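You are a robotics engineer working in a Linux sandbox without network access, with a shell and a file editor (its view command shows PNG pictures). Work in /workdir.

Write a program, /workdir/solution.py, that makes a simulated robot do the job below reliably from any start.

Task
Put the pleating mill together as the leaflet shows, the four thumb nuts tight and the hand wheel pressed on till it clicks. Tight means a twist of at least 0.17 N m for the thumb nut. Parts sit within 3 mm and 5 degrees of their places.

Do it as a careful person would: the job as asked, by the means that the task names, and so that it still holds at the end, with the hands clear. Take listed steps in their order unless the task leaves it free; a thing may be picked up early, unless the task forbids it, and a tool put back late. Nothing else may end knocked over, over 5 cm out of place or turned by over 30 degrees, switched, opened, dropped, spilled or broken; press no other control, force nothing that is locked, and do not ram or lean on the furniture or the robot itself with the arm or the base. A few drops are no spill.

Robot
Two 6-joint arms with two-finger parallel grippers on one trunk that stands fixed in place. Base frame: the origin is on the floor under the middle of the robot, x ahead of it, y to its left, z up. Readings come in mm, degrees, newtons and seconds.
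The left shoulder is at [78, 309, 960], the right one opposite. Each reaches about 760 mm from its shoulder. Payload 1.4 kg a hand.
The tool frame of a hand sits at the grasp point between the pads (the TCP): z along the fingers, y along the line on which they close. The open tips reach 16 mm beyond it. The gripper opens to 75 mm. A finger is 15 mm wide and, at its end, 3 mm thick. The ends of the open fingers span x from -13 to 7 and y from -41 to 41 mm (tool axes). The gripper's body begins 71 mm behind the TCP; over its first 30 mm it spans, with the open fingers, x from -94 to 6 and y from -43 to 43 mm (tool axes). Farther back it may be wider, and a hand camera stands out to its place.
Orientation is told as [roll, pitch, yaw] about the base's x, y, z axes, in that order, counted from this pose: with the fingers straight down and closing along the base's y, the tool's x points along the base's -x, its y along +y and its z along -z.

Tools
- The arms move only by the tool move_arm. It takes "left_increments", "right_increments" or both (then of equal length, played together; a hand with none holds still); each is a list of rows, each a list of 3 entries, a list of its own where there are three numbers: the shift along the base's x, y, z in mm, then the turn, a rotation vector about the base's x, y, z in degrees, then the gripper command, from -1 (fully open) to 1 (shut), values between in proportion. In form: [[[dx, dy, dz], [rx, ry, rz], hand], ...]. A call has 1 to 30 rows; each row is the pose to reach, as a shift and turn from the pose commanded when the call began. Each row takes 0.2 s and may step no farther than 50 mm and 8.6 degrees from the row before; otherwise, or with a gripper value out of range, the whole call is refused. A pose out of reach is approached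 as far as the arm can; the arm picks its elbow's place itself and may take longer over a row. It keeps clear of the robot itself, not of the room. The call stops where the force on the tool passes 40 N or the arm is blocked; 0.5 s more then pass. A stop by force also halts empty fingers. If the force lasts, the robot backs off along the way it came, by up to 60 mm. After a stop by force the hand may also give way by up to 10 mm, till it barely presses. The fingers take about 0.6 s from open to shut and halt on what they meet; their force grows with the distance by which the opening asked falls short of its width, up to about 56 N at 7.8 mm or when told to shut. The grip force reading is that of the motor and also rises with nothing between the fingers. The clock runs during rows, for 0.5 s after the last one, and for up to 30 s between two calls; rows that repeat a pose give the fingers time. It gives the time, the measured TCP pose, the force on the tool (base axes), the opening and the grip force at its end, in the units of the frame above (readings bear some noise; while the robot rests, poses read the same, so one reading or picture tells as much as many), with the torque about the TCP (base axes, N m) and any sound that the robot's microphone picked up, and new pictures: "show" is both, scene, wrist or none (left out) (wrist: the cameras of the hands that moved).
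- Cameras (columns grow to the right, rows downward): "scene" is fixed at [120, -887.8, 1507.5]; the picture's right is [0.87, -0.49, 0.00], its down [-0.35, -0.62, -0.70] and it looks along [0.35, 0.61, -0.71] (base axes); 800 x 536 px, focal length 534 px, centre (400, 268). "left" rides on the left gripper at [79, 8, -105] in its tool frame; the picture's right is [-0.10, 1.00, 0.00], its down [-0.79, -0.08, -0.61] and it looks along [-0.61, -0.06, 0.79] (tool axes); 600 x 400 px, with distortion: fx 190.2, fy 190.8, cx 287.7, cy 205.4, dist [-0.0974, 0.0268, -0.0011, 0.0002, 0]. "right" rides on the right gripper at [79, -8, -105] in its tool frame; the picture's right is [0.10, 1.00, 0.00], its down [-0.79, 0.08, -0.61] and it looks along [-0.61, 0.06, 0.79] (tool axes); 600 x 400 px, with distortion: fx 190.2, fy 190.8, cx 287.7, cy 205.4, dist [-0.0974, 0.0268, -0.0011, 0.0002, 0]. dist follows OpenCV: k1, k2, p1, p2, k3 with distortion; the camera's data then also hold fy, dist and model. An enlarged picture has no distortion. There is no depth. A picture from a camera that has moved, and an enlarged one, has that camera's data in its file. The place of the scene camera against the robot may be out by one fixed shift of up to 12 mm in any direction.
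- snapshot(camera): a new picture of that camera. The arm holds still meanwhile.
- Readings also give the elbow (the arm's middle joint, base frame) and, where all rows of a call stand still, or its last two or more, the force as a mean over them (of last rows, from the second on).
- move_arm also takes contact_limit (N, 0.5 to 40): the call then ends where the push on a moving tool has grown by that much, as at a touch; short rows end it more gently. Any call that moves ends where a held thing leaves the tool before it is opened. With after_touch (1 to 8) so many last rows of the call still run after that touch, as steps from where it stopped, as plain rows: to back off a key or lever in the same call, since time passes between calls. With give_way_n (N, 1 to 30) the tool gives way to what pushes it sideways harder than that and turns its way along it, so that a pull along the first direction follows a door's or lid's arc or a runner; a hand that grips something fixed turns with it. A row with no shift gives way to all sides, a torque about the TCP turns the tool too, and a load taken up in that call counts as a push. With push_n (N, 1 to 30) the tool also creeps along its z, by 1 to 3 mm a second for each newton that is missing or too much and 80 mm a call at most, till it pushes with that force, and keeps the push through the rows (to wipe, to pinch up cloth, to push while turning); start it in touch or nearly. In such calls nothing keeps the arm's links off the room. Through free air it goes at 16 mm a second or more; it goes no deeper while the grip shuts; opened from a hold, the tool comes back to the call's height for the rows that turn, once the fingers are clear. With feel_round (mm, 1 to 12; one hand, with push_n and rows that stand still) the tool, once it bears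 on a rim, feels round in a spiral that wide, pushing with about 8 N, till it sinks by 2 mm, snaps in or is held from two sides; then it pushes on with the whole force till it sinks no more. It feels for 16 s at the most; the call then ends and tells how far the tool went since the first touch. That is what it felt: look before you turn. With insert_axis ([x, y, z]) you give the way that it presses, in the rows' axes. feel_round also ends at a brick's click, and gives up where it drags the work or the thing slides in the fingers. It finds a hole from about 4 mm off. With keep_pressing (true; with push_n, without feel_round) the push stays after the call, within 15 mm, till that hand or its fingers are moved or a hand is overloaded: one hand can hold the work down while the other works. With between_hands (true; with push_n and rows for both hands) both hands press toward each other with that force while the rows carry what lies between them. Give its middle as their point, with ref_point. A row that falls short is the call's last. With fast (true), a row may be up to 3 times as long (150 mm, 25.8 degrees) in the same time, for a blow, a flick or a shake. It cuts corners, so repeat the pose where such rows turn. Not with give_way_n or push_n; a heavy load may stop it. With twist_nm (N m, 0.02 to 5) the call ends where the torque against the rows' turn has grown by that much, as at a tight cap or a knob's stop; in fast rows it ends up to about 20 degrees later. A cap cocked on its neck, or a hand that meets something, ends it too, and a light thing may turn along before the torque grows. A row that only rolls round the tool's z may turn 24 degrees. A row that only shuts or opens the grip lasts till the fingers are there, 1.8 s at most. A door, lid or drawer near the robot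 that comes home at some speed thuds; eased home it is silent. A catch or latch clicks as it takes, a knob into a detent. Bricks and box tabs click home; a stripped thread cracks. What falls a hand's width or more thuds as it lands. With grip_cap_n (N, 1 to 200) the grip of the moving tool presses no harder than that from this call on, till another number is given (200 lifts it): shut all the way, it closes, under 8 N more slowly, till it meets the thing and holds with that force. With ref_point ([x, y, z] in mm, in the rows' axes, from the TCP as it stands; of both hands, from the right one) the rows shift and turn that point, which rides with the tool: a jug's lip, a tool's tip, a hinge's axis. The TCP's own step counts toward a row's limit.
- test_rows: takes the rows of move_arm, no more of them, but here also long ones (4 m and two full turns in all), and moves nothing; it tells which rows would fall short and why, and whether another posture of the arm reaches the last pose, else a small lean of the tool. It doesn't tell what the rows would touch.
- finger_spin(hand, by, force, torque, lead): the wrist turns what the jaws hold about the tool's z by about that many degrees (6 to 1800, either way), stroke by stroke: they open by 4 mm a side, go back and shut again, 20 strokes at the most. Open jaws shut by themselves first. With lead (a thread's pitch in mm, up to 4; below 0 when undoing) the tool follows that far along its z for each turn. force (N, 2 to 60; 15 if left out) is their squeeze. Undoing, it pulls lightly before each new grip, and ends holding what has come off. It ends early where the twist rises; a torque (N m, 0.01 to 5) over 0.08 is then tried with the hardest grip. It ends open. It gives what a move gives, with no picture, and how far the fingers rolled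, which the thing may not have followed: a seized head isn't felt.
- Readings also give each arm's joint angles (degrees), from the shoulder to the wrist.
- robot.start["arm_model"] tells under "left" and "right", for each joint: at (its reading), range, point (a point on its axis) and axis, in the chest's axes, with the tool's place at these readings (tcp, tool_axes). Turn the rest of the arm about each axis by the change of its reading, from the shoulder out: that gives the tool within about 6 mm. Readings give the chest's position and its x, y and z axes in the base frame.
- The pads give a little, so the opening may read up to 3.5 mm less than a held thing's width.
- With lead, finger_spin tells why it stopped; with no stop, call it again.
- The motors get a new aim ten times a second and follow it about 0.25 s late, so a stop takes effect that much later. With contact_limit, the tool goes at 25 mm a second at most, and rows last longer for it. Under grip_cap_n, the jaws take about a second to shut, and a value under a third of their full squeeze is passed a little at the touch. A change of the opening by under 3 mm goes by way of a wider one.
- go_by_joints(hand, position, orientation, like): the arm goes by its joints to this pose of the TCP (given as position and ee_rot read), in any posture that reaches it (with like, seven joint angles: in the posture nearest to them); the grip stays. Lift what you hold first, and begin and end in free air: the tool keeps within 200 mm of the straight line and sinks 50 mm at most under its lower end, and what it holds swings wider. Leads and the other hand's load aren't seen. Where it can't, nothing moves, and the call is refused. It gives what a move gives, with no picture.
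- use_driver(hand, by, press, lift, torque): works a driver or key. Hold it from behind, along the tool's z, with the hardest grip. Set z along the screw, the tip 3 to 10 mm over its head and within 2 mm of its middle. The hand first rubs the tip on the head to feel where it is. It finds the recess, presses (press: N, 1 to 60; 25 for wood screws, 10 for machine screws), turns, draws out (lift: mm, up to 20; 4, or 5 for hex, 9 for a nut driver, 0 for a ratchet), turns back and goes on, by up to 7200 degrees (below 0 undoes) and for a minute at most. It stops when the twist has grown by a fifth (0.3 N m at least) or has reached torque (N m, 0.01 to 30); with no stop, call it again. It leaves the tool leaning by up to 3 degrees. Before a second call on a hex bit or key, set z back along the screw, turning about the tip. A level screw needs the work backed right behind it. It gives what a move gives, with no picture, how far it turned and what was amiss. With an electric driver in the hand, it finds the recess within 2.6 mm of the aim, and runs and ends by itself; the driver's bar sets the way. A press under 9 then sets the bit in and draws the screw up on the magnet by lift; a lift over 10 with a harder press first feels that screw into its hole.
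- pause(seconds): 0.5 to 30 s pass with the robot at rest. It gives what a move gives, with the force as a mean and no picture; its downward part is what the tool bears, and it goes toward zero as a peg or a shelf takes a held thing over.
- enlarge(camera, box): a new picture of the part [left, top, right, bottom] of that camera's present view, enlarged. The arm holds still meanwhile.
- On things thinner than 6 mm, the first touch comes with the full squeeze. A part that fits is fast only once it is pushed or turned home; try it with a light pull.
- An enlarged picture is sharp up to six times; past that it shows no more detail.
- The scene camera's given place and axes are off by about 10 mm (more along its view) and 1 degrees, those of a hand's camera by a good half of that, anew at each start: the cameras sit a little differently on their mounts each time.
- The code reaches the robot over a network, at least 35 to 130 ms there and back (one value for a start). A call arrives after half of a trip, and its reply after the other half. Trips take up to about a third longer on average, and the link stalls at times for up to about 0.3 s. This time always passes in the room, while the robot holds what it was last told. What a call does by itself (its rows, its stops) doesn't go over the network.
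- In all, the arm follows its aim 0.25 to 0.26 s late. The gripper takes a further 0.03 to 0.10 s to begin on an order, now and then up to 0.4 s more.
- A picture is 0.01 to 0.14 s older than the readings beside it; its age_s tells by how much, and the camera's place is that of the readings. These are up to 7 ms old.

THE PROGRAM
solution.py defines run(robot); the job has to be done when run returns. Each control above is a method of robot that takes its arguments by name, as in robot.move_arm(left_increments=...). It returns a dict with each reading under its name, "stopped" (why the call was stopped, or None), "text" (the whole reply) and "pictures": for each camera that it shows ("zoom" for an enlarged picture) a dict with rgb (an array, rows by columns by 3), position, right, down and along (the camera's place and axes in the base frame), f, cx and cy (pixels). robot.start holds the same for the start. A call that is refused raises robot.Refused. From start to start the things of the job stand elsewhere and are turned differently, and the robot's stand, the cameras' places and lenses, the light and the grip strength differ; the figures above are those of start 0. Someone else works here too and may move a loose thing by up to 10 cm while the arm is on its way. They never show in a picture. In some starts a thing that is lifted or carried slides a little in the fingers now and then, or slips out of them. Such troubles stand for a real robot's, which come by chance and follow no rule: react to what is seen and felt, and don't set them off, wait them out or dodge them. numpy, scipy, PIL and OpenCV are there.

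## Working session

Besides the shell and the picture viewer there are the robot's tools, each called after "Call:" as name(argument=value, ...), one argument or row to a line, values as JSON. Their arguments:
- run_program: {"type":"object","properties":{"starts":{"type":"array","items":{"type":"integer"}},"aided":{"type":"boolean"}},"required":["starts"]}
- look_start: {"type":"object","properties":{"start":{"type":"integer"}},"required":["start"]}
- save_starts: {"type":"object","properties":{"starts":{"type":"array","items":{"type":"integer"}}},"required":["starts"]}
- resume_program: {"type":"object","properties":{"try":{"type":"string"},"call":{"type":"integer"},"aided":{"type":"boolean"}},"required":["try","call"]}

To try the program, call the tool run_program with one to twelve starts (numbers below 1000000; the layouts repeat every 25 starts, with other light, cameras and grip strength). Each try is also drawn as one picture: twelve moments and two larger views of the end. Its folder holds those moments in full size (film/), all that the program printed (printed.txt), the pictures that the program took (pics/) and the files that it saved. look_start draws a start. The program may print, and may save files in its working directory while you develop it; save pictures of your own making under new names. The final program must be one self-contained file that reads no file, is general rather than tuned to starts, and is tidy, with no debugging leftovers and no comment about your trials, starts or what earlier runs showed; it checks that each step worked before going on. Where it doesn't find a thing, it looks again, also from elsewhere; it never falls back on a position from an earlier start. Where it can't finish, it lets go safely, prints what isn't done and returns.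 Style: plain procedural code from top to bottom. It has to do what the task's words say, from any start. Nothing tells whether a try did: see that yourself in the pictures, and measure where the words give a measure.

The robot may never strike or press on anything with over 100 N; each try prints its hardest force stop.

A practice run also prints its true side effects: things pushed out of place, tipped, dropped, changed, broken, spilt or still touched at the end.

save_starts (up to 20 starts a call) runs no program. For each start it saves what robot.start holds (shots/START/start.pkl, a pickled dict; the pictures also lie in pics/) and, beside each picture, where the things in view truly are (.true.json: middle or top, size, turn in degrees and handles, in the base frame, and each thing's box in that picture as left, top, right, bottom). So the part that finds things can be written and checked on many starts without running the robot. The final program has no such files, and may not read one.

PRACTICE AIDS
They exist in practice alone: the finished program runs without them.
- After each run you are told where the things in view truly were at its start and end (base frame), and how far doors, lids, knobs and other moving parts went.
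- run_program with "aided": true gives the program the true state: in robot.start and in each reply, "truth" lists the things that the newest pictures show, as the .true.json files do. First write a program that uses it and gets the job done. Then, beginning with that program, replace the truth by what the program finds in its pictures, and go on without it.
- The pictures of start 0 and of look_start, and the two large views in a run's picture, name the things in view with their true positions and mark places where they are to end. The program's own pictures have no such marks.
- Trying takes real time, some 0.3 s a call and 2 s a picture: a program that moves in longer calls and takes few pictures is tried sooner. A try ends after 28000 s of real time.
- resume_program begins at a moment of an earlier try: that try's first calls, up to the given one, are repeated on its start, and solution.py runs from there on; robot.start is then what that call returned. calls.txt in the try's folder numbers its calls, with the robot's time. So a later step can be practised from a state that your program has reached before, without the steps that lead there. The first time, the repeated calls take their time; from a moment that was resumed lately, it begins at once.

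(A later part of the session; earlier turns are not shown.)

```bash
cd /workdir; ls; wc -l src/*.py; cat build.py
```

```text
build.py
dev
ls_truth.py
pics
runs
shots
solution.py
src
src_035
start0
    84 src/a_math.py
   219 src/b_arms.py
    72 src/c_shapes.py
   179 src/d_vision.py
   190 src/e_parts.py
   200 src/f_calibration.py
   195 src/g_finding.py
   432 src/h_planning.py
   471 src/i_handling.py
   134 src/j_fastening.py
   126 src/z_run.py
  2302 total
"""python build.py [final] [stop=N] [from=RUNDIR:CALL] [extra dev files...] -> solution.py"""
import glob, sys, re, pickle, zlib, base64
final = 'final' in sys.argv
opts = dict(a.split('=') for a in sys.argv[1:] if '=' in a)
text = '\n\n'.join(open(f).read().strip('\n') + '\n' for f in sorted(glob.glob('/workdir/src/[a-z]_*.py')))
if final:
    text = ''.join(l for l in text.splitlines(True) if not l.rstrip().endswith('# dev'))
else:
    text += '\nSTOP = %s\ndef resumed(): assemble()\n' % opts.get('stop', 99)
    for f in sys.argv[1:]:
        if '=' not in f: text += '\n\n' + open(f).read()
    if 'from' in opts:
        d, n = opts['from'].split(':')
        L = pickle.load(open(glob.glob('/workdir/runs/%s*/log.pkl' % d)[0], 'rb'))
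        print({k: v[0] for k, v in L['states'].items()})
        text += '\nRESUME = (%d, %r)\n' % (int(n), base64.b64encode(zlib.compress(L['states'][int(n)][1])))
    text += open('/workdir/dev/hooks.py').read()
compile(text, 'solution.py', 'exec')
open('/workdir/solution.py', 'w').write(text)
print(len(text.splitlines()), 'lines')
```

```bash
cd /workdir; cat src/a_math.py src/b_arms.py
```

```text
import numpy as np
import cv2
from scipy.optimize import least_squares
from scipy.spatial import ConvexHull
from scipy.spatial.transform import Rotation


# ---------------------------------------------------------------- poses (4 x 4, mm and degrees)

def turn(vector):
    return cv2.Rodrigues(np.radians(np.asarray(vector, float)))[0]


def turn_of(R):
    return np.degrees(Rotation.from_matrix(R[:3, :3]).as_rotvec())


def rx(angle):
    return turn([angle, 0, 0])


def ry(angle):
    return turn([0, angle, 0])


def rz(angle):
    return turn([0, 0, angle])


def pose(p=(0, 0, 0), R=None):
    T = np.eye(4)
    T[:3, 3] = p
    if R is not None:
        T[:3, :3] = R
    return T


def inv(T):
    return pose(-T[:3, :3].T @ T[:3, 3], T[:3, :3].T)


def apply(T, points):
    return np.asarray(points, float) @ T[:3, :3].T + T[:3, 3]


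def shifted(T, d):
    return pose(T[:3, 3] + d, T[:3, :3])


def nudged(T, x):
    """T shifted by x[:3] and turned by x[3:], both in its own axes."""
    return T @ pose(x[:3], turn(x[3:]))


def offset(A, B):
    """The nudge that takes A to B."""
    D = inv(A) @ B
    return np.r_[D[:3, 3], turn_of(D)]


def norm(v):
    return np.linalg.norm(v, axis=-1)


def unit(v):
    return v / np.maximum(norm(v), 1e-9)[..., None]


def wrap(angle, period=360):
    return (angle + period / 2) % period - period / 2


def yaw_of(T):
    return np.degrees(np.arctan2(T[1, 0] - T[0, 1], T[0, 0] + T[1, 1]))


def lean_of(T):
    return np.degrees(np.arccos(np.clip(T[2, 2], -1, 1)))


def box_corners(low, high):
    return np.array([[x, y, z] for x in (low[0], high[0]) for y in (low[1], high[1]) for z in (low[2], high[2])], float)


# ---------------------------------------------------------------- the arms
# The readings come from the motors. The true pose differs from them by joint offsets, a sag under gravity
# and a shift, which are found from pictures; all poses below are true ones unless they are called read.
# An arm's errors are 6 offsets, 4 sags, 6 for its camera's mount and the tool's 3 in the home posture.

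HANDS = ('right', 'left')
SIDE = {'left': 1, 'right': -1}
LIMITS = np.array([[-148, 173], [-88, 118], [2, 175], [-88, 88], [2, 178], [-118, 118]], float)
DOWN = np.diag([-1.0, 1.0, -1.0])
WRIST_TO_TCP = np.array([44, 0, 166.3])
UPPER_ARM, FOREARM, FOREARM_BEND = 264.0, np.hypot(245, 60), np.degrees(np.arctan2(60, 245))
FRICTION_LAG = np.array([0.11, 0.27, 0.12, 0.17, 0.1, 0.1])
STIFFNESS = np.array([80, 80, 80, 10, 10, 10.0])
NO_LOAD = (np.zeros(3), np.zeros(3))
FULL_OPENING = 75.0
HOME = np.array([0, 8, 95, 77, 90, 0.0])

job = {}
arms = {}


def tool_turn(yaw, tilt, lean=0.0):
    """Fingers down, then tilted forward about the line on which they close, leaned along it, and yawed."""
    return rz(yaw) @ rx(lean) @ ry(-tilt) @ DOWN


def arm_axis(hand):
    return np.array([60.0, 300.0 * SIDE[hand], 960.0])


def bearing(hand, p):
    d = np.asarray(p)[:2] - arm_axis(hand)[:2]
    return np.degrees(np.arctan2(d[1], d[0]))


def chain(hand, q):
    """The tool's pose at these joint angles, and the moments of the arm's weight about joints 2 to 5."""
    s, first = SIDE[hand], rz(-SIDE[hand] * q[0])
    shoulder = arm_axis(hand) + 20 * first[:, 0]
    elbow = shoulder + first @ ry(q[1]) @ [0, 0, UPPER_ARM]
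    knuckle = elbow + first @ ry(q[1] + q[2] - 90) @ [245, 0, 60]
    link = first @ ry(q[1] + q[2] + q[3] - 180)
    wrist = knuckle - 74 * link[:, 2]
    R = link @ rx(s * (q[4] - 90)) @ rz(s * q[5]) @ DOWN
    points, masses = np.array([shoulder, elbow, knuckle, wrist, wrist + 60 * R[:, 2]]), np.array([0, 1.15, 0.7, 0.5, 0.8])
    levers = [masses[k + 1:] @ (points[k + 1:] - points[k]) for k in range(4)]
    axes = [first[:, 1]] * 3 + [s * link[:, 0]]
    moments = [(lever[0] * axis[1] - lever[1] * axis[0]) / 100 for lever, axis in zip(levers, axes)]
    return pose(wrist + R @ WRIST_TO_TCP, R), np.array([0] + moments + [0])


def joints_for(hand, T):
    """The joint angles for one pose or a stack of them, and by how much the arm could stretch farther."""
    s, R = SIDE[hand], T[..., :3, :3]
    wrist = T[..., :3, 3] - R @ WRIST_TO_TCP - arm_axis(hand)
    yaw = np.arctan2(wrist[..., 1], wrist[..., 0])
    c, n, M = np.cos(yaw)[..., None], np.sin(yaw)[..., None], R @ DOWN
    ahead, aside, up = c * M[..., 0, :] + n * M[..., 1, :], c * M[..., 1, :] - n * M[..., 0, :], M[..., 2, :]
    pitch = np.arctan2(ahead[..., 2], up[..., 2])
    out, high = norm(wrist[..., :2]) - 20 + 74 * np.sin(pitch), wrist[..., 2] + 74 * np.cos(pitch)
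    stretch = np.hypot(out, high)
    fold = np.arccos(np.clip((stretch ** 2 - UPPER_ARM ** 2 - FOREARM ** 2) / (2 * UPPER_ARM * FOREARM), -1, 1))
    rise = np.arctan2(out, high) - np.arctan2(FOREARM * np.sin(fold), UPPER_ARM + FOREARM * np.cos(fold))
    angles = [-s * yaw, rise, fold, pitch - rise - fold, -s * np.arcsin(np.clip(aside[..., 2], -1, 1)),
              s * np.arctan2(aside[..., 0], aside[..., 1])]
    q = np.degrees(np.stack(angles, -1)) + [0, 0, FOREARM_BEND, 180 - FOREARM_BEND, 90, 0]
    return q, UPPER_ARM + FOREARM - stretch


def bent(hand, q, errors):
    return q + errors[:6] + np.r_[0, errors[6:10], 0] * chain(hand, q)[1]


def shift_of(hand, errors):
    return errors[16:] + chain(hand, HOME)[0][:3, 3] - chain(hand, bent(hand, HOME, errors))[0][:3, 3]


def true_pose(hand, q):
    """Where the tool is when the motors read q."""
    return shifted(chain(hand, bent(hand, q, arms[hand]['errors']))[0], arms[hand]['shift'])


def motor_joints(hand, T):
    errors = arms[hand]['errors']
    q = joints_for(hand, shifted(T, -arms[hand]['shift']))[0]
    guess = 2 * q - bent(hand, q, errors)
    return guess + q - bent(hand, guess, errors)


def room_to_move(hand, T):
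    """At least 0 where the arm reaches the pose or poses T with something to spare, in mm and degrees."""
    room = np.inf
    for shift, offsets in ((np.zeros(3), 0), (arms[hand]['shift'], arms[hand]['errors'][:6])):
        q, slack = joints_for(hand, T - pose(shift) + np.eye(4))
        spare = np.minimum(q - offsets - LIMITS[:, 0], LIMITS[:, 1] - q + offsets).min(-1)
        room = np.minimum(room, np.minimum(2 * (spare - 4), slack - 4))
    return room


def read_pose(hand, reply):
    turned = Rotation.from_euler('xyz', reply[hand + '_ee_rot'], degrees=True).as_matrix()
    return pose(reply[hand + '_position'], turned @ DOWN)


def picture_pose(picture):
    u, _, v = np.linalg.svd(np.c_[picture['right'], picture['down'], picture['along']])
    return pose(picture['position'], u @ v)


def note(reply):
    """Keeps the newest readings."""
    job['reply'], job['heard'] = reply, job.get('heard', '') + str(reply.get('heard') or '')
    for hand in HANDS:
        arms[hand]['read'] = joints_for(hand, read_pose(hand, reply))[0]
    return reply.get('stopped') or ('out of reach' if 'out of reach' in reply.get('text', '') else None)


def tool_pose(hand):
    return true_pose(hand, arms[hand]['read'])


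def opening_of(hand):
    return job['reply'][hand + '_grip_width']


def start_arms(robot):
    for hand in HANDS:
        lens = robot.start['pictures'][hand]
        arms[hand] = {'errors': np.zeros(19), 'shift': np.zeros(3), 'lag': np.zeros(6), 'told': None, 'opening': FULL_OPENING,
                      'load': NO_LOAD, 'held': None, 'lens': lens, 'mount': inv(read_pose(hand, robot.start)) @ picture_pose(lens)}
    job['robot'] = robot
    note(robot.start)


def between(A, B, share):
    """A pose on the way from A to B; the wrist goes straight, which keeps it within reach."""
    R = turn(turn_of(B[:3, :3] @ A[:3, :3].T) * share) @ A[:3, :3]
    a, b = apply(A, -WRIST_TO_TCP), apply(B, -WRIST_TO_TCP)
    return pose(a + (b - a) * share + R @ WRIST_TO_TCP, R)


def distance(A, B):
    return norm(A[:3, 3] - B[:3, 3]), norm(turn_of(A[:3, :3] @ B[:3, :3].T))


def eased(count, ramp):
    """Shares of a way, row by row, that start and end softly so that the arm does not swing."""
    return np.cumsum(np.convolve(np.ones(count), np.ones(ramp))) / (count * ramp)


def straight(A, B, step=42.0, swing=7.0):
    """Rows from A to B."""
    length, angle = distance(A, B)
    count, pace = int(max(length / step, angle / swing)) + 1, max(length, 4 * angle)
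    ramp = 5 if pace / count > 15 and pace > 50 else 3 if pace / count > 6 else 1
    return [between(A, B, share) for share in eased(count, ramp)]


def grip_value(opening):
    return float(np.clip(1 - 2 * opening / FULL_OPENING, -1, 1))


def aim_for(hand, q):
    """What the arm has to be told so that it comes to the joint angles q despite friction and its load.

    The load is a force in the base's axes and the point in the tool's frame on which it acts."""
    force, point = arms[hand]['load']
    if force.any():
        here, *there = [apply(chain(hand, q + change)[0], point) for change in np.eye(7, 6, -1) * np.degrees(0.001)]
        q = q - np.degrees((there - here) @ force / STIFFNESS)
    return chain(hand, q + FRICTION_LAG * arms[hand]['lag'])[0]


def follow(hand, path, opening=None, trust=1.0, load=None, **options):
    """Takes the tool through the poses, one in each row; gives the reason if it was stopped.

    The next move counts from where the arm has come to rest (trust 1), from what it was told (trust 0, if
    something may hold it up) or from in between."""
    arm = arms[hand]
    joints = arm['read'] if arm['told'] is None else arm['told']
    aims, openings = [aim_for(hand, joints)], [None]
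    arm.update(told=None, load=load or arm['load'])
    for T, width in zip(path, np.broadcast_to(arm['opening'] if opening is None else opening, len(path))):
        q = motor_joints(hand, T)
        arm['lag'], joints = np.clip(arm['lag'] + (q - joints) / 0.04, -1, 1), q
        last, aim = aims[-1], aim_for(hand, q)
        count = int(np.max(np.divide(distance(last, aim), [48, 8.3])) / (3 if options.get('fast') else 1)) + 1
        aims += [between(last, aim, (k + 1) / count) for k in range(count)]
        openings += [width] * count
    for first in range(0, len(aims) - 1, 30):
        start, rows = aims[first], []
        for T, arm['opening'] in zip(aims[first + 1:first + 31], openings[first + 1:]):
            rows.append([(T[:3, 3] - start[:3, 3]).tolist(), turn_of(T[:3, :3] @ start[:3, :3].T).tolist(), grip_value(arm['opening'])])
        stopped = note(job['robot'].move_arm(**{hand + '_increments': rows}, show='none', **options))
        if stopped:
            say('STOPPED', stopped)  # dev
            return stopped
    arm['told'] = joints + trust * (arm['read'] - joints) if trust < 1 else None
    return None


def aimed_pose(hand):
    return tool_pose(hand) if arms[hand]['told'] is None else true_pose(hand, arms[hand]['told'])


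def move(hand, poses, step=42.0, swing=7.0, **options):
    """Goes straight from pose to pose."""
    poses = [aimed_pose(hand)] + list(poses)
    return follow(hand, [T for A, B in zip(poses[:-1], poses[1:]) for T in straight(A, B, step, swing)], **options)


def set_opening(hand, opening, **options):
    arms[hand]['opening'] = opening
    rows = [[[0, 0, 0], [0, 0, 0], grip_value(opening)]]
    return note(job['robot'].move_arm(**{hand + '_increments': rows}, show='none', **options))


def wait(seconds):
    note(job['robot'].pause(seconds=seconds))
```

```bash
cd /workdir; cat src/c_shapes.py src/d_vision.py src/e_parts.py
```

```text
# ---------------------------------------------------------------- shapes
# A shape has edge samples (point, tangent, radius: a radius other than 0 stands for the outline of a
# cylinder round that point) and convex solids, which hide edges and which the hand must keep clear of.

def new_shape():
    return {'edges': np.zeros((0, 7)), 'solids': [], 'hulls': [], 'corners': np.zeros((0, 3))}


def add_line(shape, a, b, radius=0.0, gap=3.0):
    a, b = np.array(a, float), np.array(b, float)
    n = max(1, int(round(norm(b - a) / gap)))
    points = a + (b - a) * ((np.arange(n) + 0.5) / n)[:, None]
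    for r in {radius, -radius}:
        rows = np.c_[points, np.tile(unit(b - a), (n, 1)), np.full(n, r)]
        shape['edges'] = np.vstack([shape['edges'], rows])


def ring(centre, radius, n, axis=2):
    a = (np.arange(n) + 0.5) * 2 * np.pi / n
    return np.array(centre, float) + radius * np.roll(np.c_[np.cos(a), np.sin(a), 0 * a], axis - 2, 1)


def add_circle(shape, centre, radius, axis=2, gap=2.2):
    n = max(8, int(round(2 * np.pi * radius / gap)))
    points = ring(centre, radius, n, axis)
    tangents = np.cross(np.eye(3)[axis], points - centre) / radius
    shape['edges'] = np.vstack([shape['edges'], np.c_[points, tangents, np.zeros(n)]])


def add_solid(shape, points):
    hull = ConvexHull(points)
    shape['solids'].append(np.unique(np.round(hull.equations, 5), axis=0))
    shape['hulls'].append(np.asarray(points, float)[hull.vertices])
    shape['corners'] = np.vstack(shape['hulls'])


def add_loop(shape, points, radius=0.0, gap=3.0):
    for a, b in zip(points, np.roll(points, -1, 0)):
        add_line(shape, a, b, radius, gap)


def rectangle(x0, x1, y0, y1, z):
    return np.array([[x0, y0, z], [x1, y0, z], [x1, y1, z], [x0, y1, z]], float)


def add_box(shape, low, high, gap=3.0):
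    bottom, top = (rectangle(low[0], high[0], low[1], high[1], z) for z in (low[2], high[2]))
    add_loop(shape, bottom, gap=gap)
    add_loop(shape, top, gap=gap)
    for a, b in zip(bottom, top):
        add_line(shape, a, b, gap=gap)
    add_solid(shape, box_corners(low, high))


def add_rod(shape, start, length, radius, axis=2, ends=(0, 1), gap=3.0):
    start = np.array(start, float)
    tips = [start, start + length * np.eye(3)[axis]]
    add_line(shape, tips[0], tips[1], radius, gap)
    for k in ends:
        add_circle(shape, tips[k], radius, axis)
    add_solid(shape, np.vstack([ring(p, radius, 8 if radius < 6 else 14, axis) for p in tips]))


def joined(parts):
    """One shape made of several, given as (shape, pose)."""
    whole = new_shape()
    for shape, T in parts:
        edges, R = shape['edges'], T[:3, :3]
        whole['edges'] = np.vstack([whole['edges'], np.c_[apply(T, edges[:, :3]), edges[:, 3:6] @ R.T, edges[:, 6]]])
        whole['solids'] += [planes @ inv(T) for planes in shape['solids']]
        whole['hulls'] += [apply(T, corners) for corners in shape['hulls']]
    return dict(whole, corners=np.vstack(whole['hulls']))
# ---------------------------------------------------------------- fitting shapes to pictures
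# A view is a picture without distortion: rgb, tone (what edges are sought in), T (camera pose), f, cx, cy.

def make_view(rgb, T, f, cx, cy):
    tone = cv2.GaussianBlur(np.sqrt(rgb.astype(np.float32) + 12) * 16, (0, 0), 0.7)
    return {'rgb': rgb, 'tone': tone, 'T': T, 'f': f, 'cx': cx, 'cy': cy}


def project(view, points):
    c = apply(inv(view['T']), points)
    return c[..., :2] / np.maximum(c[..., 2:], 1) * view['f'] + [view['cx'] - 0.5, view['cy'] - 0.5]


def in_picture(view, pixels, margin=3):
    height, width = view['rgb'].shape[:2]
    return np.all((pixels > margin) & (pixels < [width - 1 - margin, height - 1 - margin]), -1)


def sample(image, pixels):
    pixels = np.ascontiguousarray(pixels, np.float32)
    return cv2.remap(image, pixels, None, cv2.INTER_LINEAR, borderMode=cv2.BORDER_REPLICATE)


def hidden(eye, points, things, grow=-0.35):
    """Which points a solid of things, a list of (shape, pose), hides from the eye."""
    result = np.zeros(len(points), bool)
    for shape, T in things:
        if not shape['solids']:
            continue
        back = inv(T)
        start, path = apply(back, eye), (points - eye) @ T[:3, :3]
        middle = shape['corners'].mean(0)
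        along = np.clip(path @ (middle - start) / norm(path) ** 2, 0, 1)
        near = np.flatnonzero(norm(start + path * along[:, None] - middle) < norm(shape['corners'] - middle).max() + 3)
        for planes in shape['solids'] if len(near) else ():
            depth = planes[:, :3] @ start + planes[:, 3] - grow
            rate = path[near] @ planes[:, :3].T
            cross = -depth / np.where(np.abs(rate) < 1e-9, 1e-9, rate)
            enter = np.where(rate < -1e-9, cross, 0).max(1)
            leave = np.where(rate >= -1e-9, cross, 1).min(1)
            result[near] |= np.maximum(enter, 0) < np.minimum(leave, 1)
    return result


def outline(view, edges, T):
    """The edge samples in space as this view sees them, their pixels and the picture's normals there."""
    points, tangents, radius = apply(T, edges[:, :3]), edges[:, 3:6] @ T[:3, :3].T, edges[:, 6:7]
    to_eye = view['T'][:3, 3] - points
    to_eye -= tangents * np.sum(to_eye * tangents, 1, keepdims=True)
    share = np.clip(np.abs(radius) / np.maximum(norm(to_eye), 1e-6)[:, None], 0, 1)
    to_eye = unit(to_eye)
    points = points + radius * np.sqrt(1 - share ** 2) * np.cross(tangents, to_eye) + np.abs(radius) * share * to_eye
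    pixels = project(view, points)
    along = unit(project(view, points + 0.2 * tangents) - pixels)
    return points, pixels, np.c_[-along[:, 1], along[:, 0]]


def seen_edges(view, shape, T, others=()):
    points, pixels, _ = outline(view, shape['edges'], T)
    eye = view['T'][:3, 3]
    keep = np.flatnonzero(in_picture(view, pixels) & ((points - eye) @ view['T'][:3, 2] > 15))
    keep = keep[~hidden(eye, points[keep], [(shape, T)] + list(others))]
    if 'hand' in view:
        keep = keep[~hidden(eye, points[keep], view['hand'], 0.6)]
    return keep


def edge_profiles(view, pixels, normals, reach):
    """Edge strength across each sample, in steps of half a pixel."""
    steps = np.arange(-reach - 1, reach + 1.01, 0.5)
    grid = pixels[:, None] + steps[None, :, None] * normals[:, None]
    side = np.c_[normals[:, 1], -normals[:, 0]][:, None] * 1.2
    tone = (sample(view['tone'], grid - side) + sample(view['tone'], grid) + sample(view['tone'], grid + side)) / 3
    return steps[1:-1], norm(tone[:, 2:] - tone[:, :-2])


def find_edges(view, pixels, normals, reach):
    """How far along its normal the likeliest edge lies from each sample, and how sure that is."""
    steps, g = edge_profiles(view, pixels, normals, np.ceil(reach))
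    inner = g[:, 1:-1]
    peaks = (inner >= g[:, :-2]) & (inner > g[:, 2:])
    merit = peaks * inner / (inner + 25) * np.exp(-(steps[1:-1] / (0.8 * reach)) ** 2)
    k, rows = merit.argmax(1) + 1, np.arange(len(g))
    before, top, after = g[rows, k - 1], g[rows, k], g[rows, k + 1]
    fine = np.clip(0.5 * (before - after) / np.minimum(before - 2 * top + after, -1e-6), -0.5, 0.5)
    return steps[k] + 0.5 * fine, (merit.max(1) > 0) * top ** 2 / (top ** 2 + 64)


def pixel_rates(view, points, normals, T):
    """Pixels along the normal for each mm and degree by which the pose T is nudged."""
    c = apply(inv(view['T']), points)
    by_point = np.c_[normals, -np.sum(normals * c[:, :2], 1) / c[:, 2]] * (view['f'] / c[:, 2:])
    by_point = by_point @ view['T'][:3, :3].T @ T[:3, :3]
    return np.c_[by_point, np.radians(np.cross(apply(inv(T), points), by_point))]


def fit_shape(views, shape, T, spread, others=(), reaches=(8, 6, 4, 3, 2, 2, 2), prior=None):
    """The pose that lays the shape's edges on the pictures' edges; it is expected within spread of prior.

    Gives the pose, the share of the visible samples that lie on an edge, and their number."""
    prior = T if prior is None else prior
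    shapes = shape if isinstance(shape, list) else [shape] * len(views)
    stiffness = np.diag(1 / np.square(spread)) if np.ndim(spread) == 1 else spread
    share, count = 0.0, 0
    for k, reach in enumerate(reaches):
        if k % 3 == 0:
            edges = [one['edges'][seen_edges(view, one, T, others)] for view, one in zip(views, shapes)]
        rates, gaps, sure = [], [], []
        for view, part in zip(views, edges):
            if len(part):
                points, pixels, normals = outline(view, part, T)
                gap, weight = find_edges(view, pixels, normals, reach)
                rates.append(pixel_rates(view, points, normals, T))
                gaps.append(gap)
                sure.append(weight)
        if not rates:
            return T, 0.0, 0
        rates, gaps, sure = np.vstack(rates), np.concatenate(gaps), np.concatenate(sure)
        step, pull = np.zeros(6), offset(T, prior)
        for scale in (0.6, 0.4, 0.3, 0.25):
            weight = 0.6 * sure / (1 + ((gaps - rates @ step) / (scale * reach)) ** 2) ** 2
            step = np.linalg.solve(rates.T @ (rates * weight[:, None]) + stiffness, rates.T @ (weight * gaps) + stiffness @ pull)
        T = nudged(T, step)
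        share, count = np.mean(sure * np.exp(-(gaps - rates @ step) ** 2 / 1.5)), len(gaps)
    return T, share, count


def edge_support(view, shape, T, others):
    """The share of the shape's outline that lies on edges. Samples that crowd together count as one,
    and the outline has to be there in both of its main directions."""
    _, pixels, normals = outline(view, shape['edges'][seen_edges(view, shape, T, others)], T)
    if len(pixels) < 8:
        return 0.0
    gaps, sure = find_edges(view, pixels, normals, 2)
    crowd = np.exp(-(norm(pixels[:, None] - pixels) / (3 * view['f'] / norm(T[:3, 3] - view['T'][:3, 3]))) ** 2).sum(1)
    weights = (normals @ ring([0, 0, 0], 1, 16)[:8, :2].T) ** 2 / crowd[:, None]
    shares = (sure * np.exp(-gaps ** 2 / 1.5)) @ weights / weights.sum(0)
    return np.sqrt(shares.min() * shares.mean())


def edge_strength(view):
    """For each pixel, how surely an edge of each of 8 directions passes there."""
    if 'strength' not in view:
        gx, gy = (cv2.Sobel(view['tone'], cv2.CV_32F, *d, scale=0.125) for d in ((1, 0), (0, 1)))
        a, b, c = (gx * gx).sum(2), (gx * gy).sum(2), (gy * gy).sum(2)
        size, angle = a + c, 0.5 * np.arctan2(2 * b, a - c)
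        around = cv2.blur(size / (size + 50), (15, 15))
        layers = [size / (size + 50) * np.cos(angle - k * np.pi / 8) ** 8 - 0.3 * around for k in range(8)]
        view['strength'] = {0: np.array(layers, np.float32)}
    return view['strength']


def match_poses(view, shape, T, moves, others=(), slack=1, limit=140):
    """How well the shape's edges match if T is shifted by each of moves (base axes)."""
    strength = edge_strength(view)
    if slack not in strength:
        disc = cv2.getStructuringElement(cv2.MORPH_ELLIPSE, (2 * slack + 1,) * 2)
        strength[slack] = np.array([cv2.blur(cv2.dilate(layer, disc), (slack + 1 | 1,) * 2) for layer in strength[0]])
    edges = shape['edges'][seen_edges(view, shape, T, others)]
    if len(edges) < 8:
        return np.zeros(len(moves))
    edges = edges[np.linspace(0, len(edges) - 1, min(limit, len(edges))).astype(int)]
    points, _, normals = outline(view, edges, T)
    layer = np.round(np.arctan2(normals[:, 1], normals[:, 0]) * 8 / np.pi).astype(int) % 8
    pixels = project(view, points[None] + moves[:, None])
    inside = in_picture(view, pixels, 0)
    u, v = np.where(inside[..., None], np.round(pixels), 0).astype(int).transpose(2, 0, 1)
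    return (strength[slack][layer, v, u] * inside).mean(1)


def grid(*ranges):
    return np.stack(np.meshgrid(*ranges, indexing='ij'), -1).reshape(-1, len(ranges))


def span(half, step):
    n = int(np.ceil(half / step))
    return np.arange(-n, n + 1) * float(step)


# ---------------------------------------------------------------- the parts and the hand
# The mill's frame lies on the base plate amid the four posts: x toward the tray, y to the left, z up.
# A part's frame lies in the middle of its underside (a roller's or the wheel's on its axis), turned as in the mill.

TABLE = 720.0
BASE_TOP = TABLE + 11.0
POST_TOP = 102.0
POSTS = [(26, 43), (26, -43), (-26, 43), (-26, -43)]


def base_shape():
    shape = new_shape()
    for z in (-2, -9):
        add_loop(shape, rectangle(-82, 82, -62, 62, z), 2.0, gap=6)
    add_solid(shape, np.vstack([box_corners([a - 84, b - 64, c - 11], [84 - a, 64 - b, -c]) for a, b, c in 1.4 - 1.4 * np.eye(3)]))
    for x, y in POSTS:
        add_circle(shape, [73 * np.sign(x), 53 * np.sign(y), 0.5], 3.95)
        add_rod(shape, [x, y, 0], POST_TOP - 1.3, 4.0, ends=(), gap=4)
        add_circle(shape, [x, y, POST_TOP], 2.9)
        pin = [-44 + 14 * np.sign(x), 23 * np.sign(y)]
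        add_rod(shape, pin + [0], 44.5, 2.5, ends=(), gap=4)
        add_circle(shape, pin + [45.7], 1.7)
    return shape


def block_shape(low, high, gap=3.0):
    shape = new_shape()
    add_box(shape, low, high, gap)
    return shape


def drilled_shape(size, holes, radius):
    shape = block_shape([-size[0] / 2, -size[1] / 2, 0], [size[0] / 2, size[1] / 2, size[2]])
    for x, y in holes:
        for z in (0, size[2]):
            add_circle(shape, [x, y, z], radius)
    return shape


def cheek_shape():
    shape = new_shape()
    half = [(5.4, 18.7), (5.4, 45.5), (7.4, 45.5), (7.4, 55.5), (9.4, 58), (35, 58), (35, 0)]
    profile = np.array(half + [(-x, z) for x, z in half[::-1]])
    for y in (-9, 9):
        add_loop(shape, np.c_[profile[:, 0], np.full(len(profile), y), profile[:, 1]])
    for x, z in profile:
        add_line(shape, [x, -9, z], [x, 9, z])
    add_solid(shape, box_corners([-35, -9, 0], [35, 9, 18.7]))
    for side in (-1, 1):
        add_solid(shape, box_corners([5.4 * side, -9, 0], [35 * side, 9, 45.5]))
        add_solid(shape, [[side * x, y, z] for x, z in half[3:] + [(7.4, 0)] for y in (-9, 9)])
        for z in (0, 58):
            add_circle(shape, [26 * side, 0, z], 4.5)
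    return shape


def roller_shape(journals):
    shape = new_shape()
    add_rod(shape, [0, -31.6, 0], 63.2, 12.8, axis=1, ends=())
    for y in (-33, 33):
        add_circle(shape, [0, y, 0], 10.5, axis=1)
    for start, end, radius in journals:
        add_rod(shape, [0, start, 0], end - start, radius, axis=1, ends=(1,), gap=2)
    return shape


def rounded(a, b, radius, z):
    corners = [(a - radius, b - radius), (radius - a, b - radius), (radius - a, radius - b), (a - radius, radius - b)]
    return np.array([[x + radius * np.cos(t), y + radius * np.sin(t), z]
                     for k, (x, y) in enumerate(corners) for t in (k + np.linspace(0, 1, 4)) * np.pi / 2])


def tray_shape():
    shape = new_shape()
    top, bottom = rounded(25, 27.5, 4.5, 21.3), rounded(24.7, 27.2, 4.5, 0.7)
    for loop in (top, bottom, rounded(22.3, 24.8, 2.5, 21.3)):
        add_loop(shape, loop)
    add_solid(shape, np.vstack([bottom - [0, 0, 0.7], bottom + [0, 0, 1.8]]))
    for wall in (4 * np.arange(4)[:, None] + np.arange(1, 7)) % 16:
        add_solid(shape, np.vstack([top[wall], bottom[wall]]))
    for x, y in grid([-20.4, 20.4], [-22.9, 22.9]):
        add_line(shape, [x, y, 3], [x, y, 19], 4.5)
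    return shape


def plate_shape():
    shape = drilled_shape((74, 108, 4.2), POSTS, 4.75)
    add_rod(shape, [0, 0, 4.2], 19.8, 7.6, gap=2)
    return shape


def spring_shape():
    shape = new_shape()
    add_rod(shape, [0, 0, 0], 20, 7.6, gap=1.5)
    for z in (0, 20):
        add_circle(shape, [0, 0, z], 4.35, gap=1.5)
    return shape


def nut_shape():
    shape = new_shape()
    add_rod(shape, [0, 0, 5], 11, 11.7, gap=1.5)
    add_rod(shape, [0, 0, 0], 5, 7.7, ends=(0,), gap=1.5)
    for z in (0, 16):
        add_circle(shape, [0, 0, z], 4.0, gap=1.5)
    return shape


def wheel_shape():
    shape = new_shape()
    add_rod(shape, [0, -9, 0], 18, 20.5, axis=1, gap=2)
    add_circle(shape, [0, 9, 0], 4.5, axis=1)
    return shape


def rack_shape():
    shape = new_shape()
    add_box(shape, [-86, -55.5, 0], [78, 55.5, 6], gap=4)
    for y in (-46.5, 37):
        add_box(shape, [-18, y, 6], [78, y + 9.5, 24], gap=4)
    for x in (-80, -44):
        add_solid(shape, box_corners([x, -8.5, 6], [x + 4.5, 8.5, 12]))
    return shape


FINGER_BACK = np.array([[-6.33, 0.04, 15], [-10.32, 0.11, 11], [-17.49, 0.09, 3], [-23.57, 0.42, -4], [-39.79, 1.54, -22],
                        [-47.77, 2.07, -31]])
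FINGER_RIDGE = np.array([[5.39, 2.77, 15], [5.28, 4.28, 7], [5.31, 5.54, 0], [5.02, 6.9, -7], [5.88, 8.03, -14],
                         [5.52, 11.84, -22], [5.65, 20.55, -43]])
FINGER_TIP = np.array([[4.63, 0.67, 16], [5.09, 1.66, 16]])
FINGER_CUTS = [(16, -5.5, 0, 2.4, 2.4), (-20, -37.5, 1.4, 7.5, 10.7), (-32, -48.5, 2.1, 9.5, 16), (-45, -65, 3, 11, 21.6),
               (-56, -101, 5, 14, 24.5), (-72, -103, 5, 15, 25)]


def finger_outline(opening):
    """The edges of both fingers that the hand's camera sees well, in the tool's frame."""
    shape = new_shape()
    for side in (-1, 1):
        for line in (FINGER_BACK, FINGER_RIDGE, FINGER_TIP):
            points = (line + [0, opening / 2, 0]) * [1, side, 1]
            for a, b in zip(points[:-1], points[1:]):
                add_line(shape, a, b, gap=min(1.7, norm(b - a) / 3))
    return shape


def finger_shape(side):
    """One finger with its pad at y = 0; each cut gives z, the back edge's x, its inner and outer y, and the ridge's y."""
    shape = new_shape()
    cuts = [np.array([[6, 0, z], [x, inner, z], [x, outer, z], [6, ridge, z]]) * [1, side, 1] for z, x, inner, outer, ridge in FINGER_CUTS]
    add_loop(shape, cuts[0], gap=4)
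    for lower, upper in zip(cuts[:-1], cuts[1:]):
        add_solid(shape, np.vstack([lower, upper]))
        for a, b in zip(lower, upper):
            add_line(shape, a, b, gap=4)
    add_loop(shape, cuts[-1], gap=6)
    return shape


def palm_shape(hand):
    """The gripper's body, the wrist and the camera on its stalk."""
    shape, y = new_shape(), 8 * SIDE[hand]
    add_box(shape, [-94, -43, -92], [6, 43, -71], gap=7)
    add_rod(shape, [-44, 0, -200], 108, 32, gap=8)
    add_box(shape, [-15, y - 7, -134], [75, y + 7, -120], gap=7)
    add_box(shape, [72, y - 13, -138], [104, y + 13, -106], gap=7)
    return shape


SHAPES = {
    'base': base_shape(),
    'rack': rack_shape(),
    'cheek': cheek_shape(),
    'steel roller': roller_shape([(33, 53, 5.0), (-33, -57, 5.0), (-57, -68, 3.9)]),
    'brass roller': roller_shape([(33, 53, 6.5), (-33, -53, 6.5)]),
    'feed block': drilled_shape((55.6, 58, 36), grid([-14, 14], [-23, 23]), 3.0),
    'side guide': drilled_shape((46, 12, 16), [(-14, 0), (14, 0)], 3.0),
    'tray': tray_shape(),
    'pressure bar': drilled_shape((70, 18, 12), [(-26, 0), (26, 0)], 4.75),
    'spring': spring_shape(),
    'top plate': plate_shape(),
    'thumb nut': nut_shape(),
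    'hand wheel': wheel_shape(),
}
FINGERS = {side: finger_shape(side) for side in (-1, 1)}
GRIPPER_BODY = block_shape([-94, -43, -92], [6, 43, -67])
PALMS = {hand: palm_shape(hand) for hand in HANDS}


def finger_things(T, opening):
    return [(FINGERS[side], T @ pose([0, side * opening / 2, 0])) for side in (-1, 1)]
```

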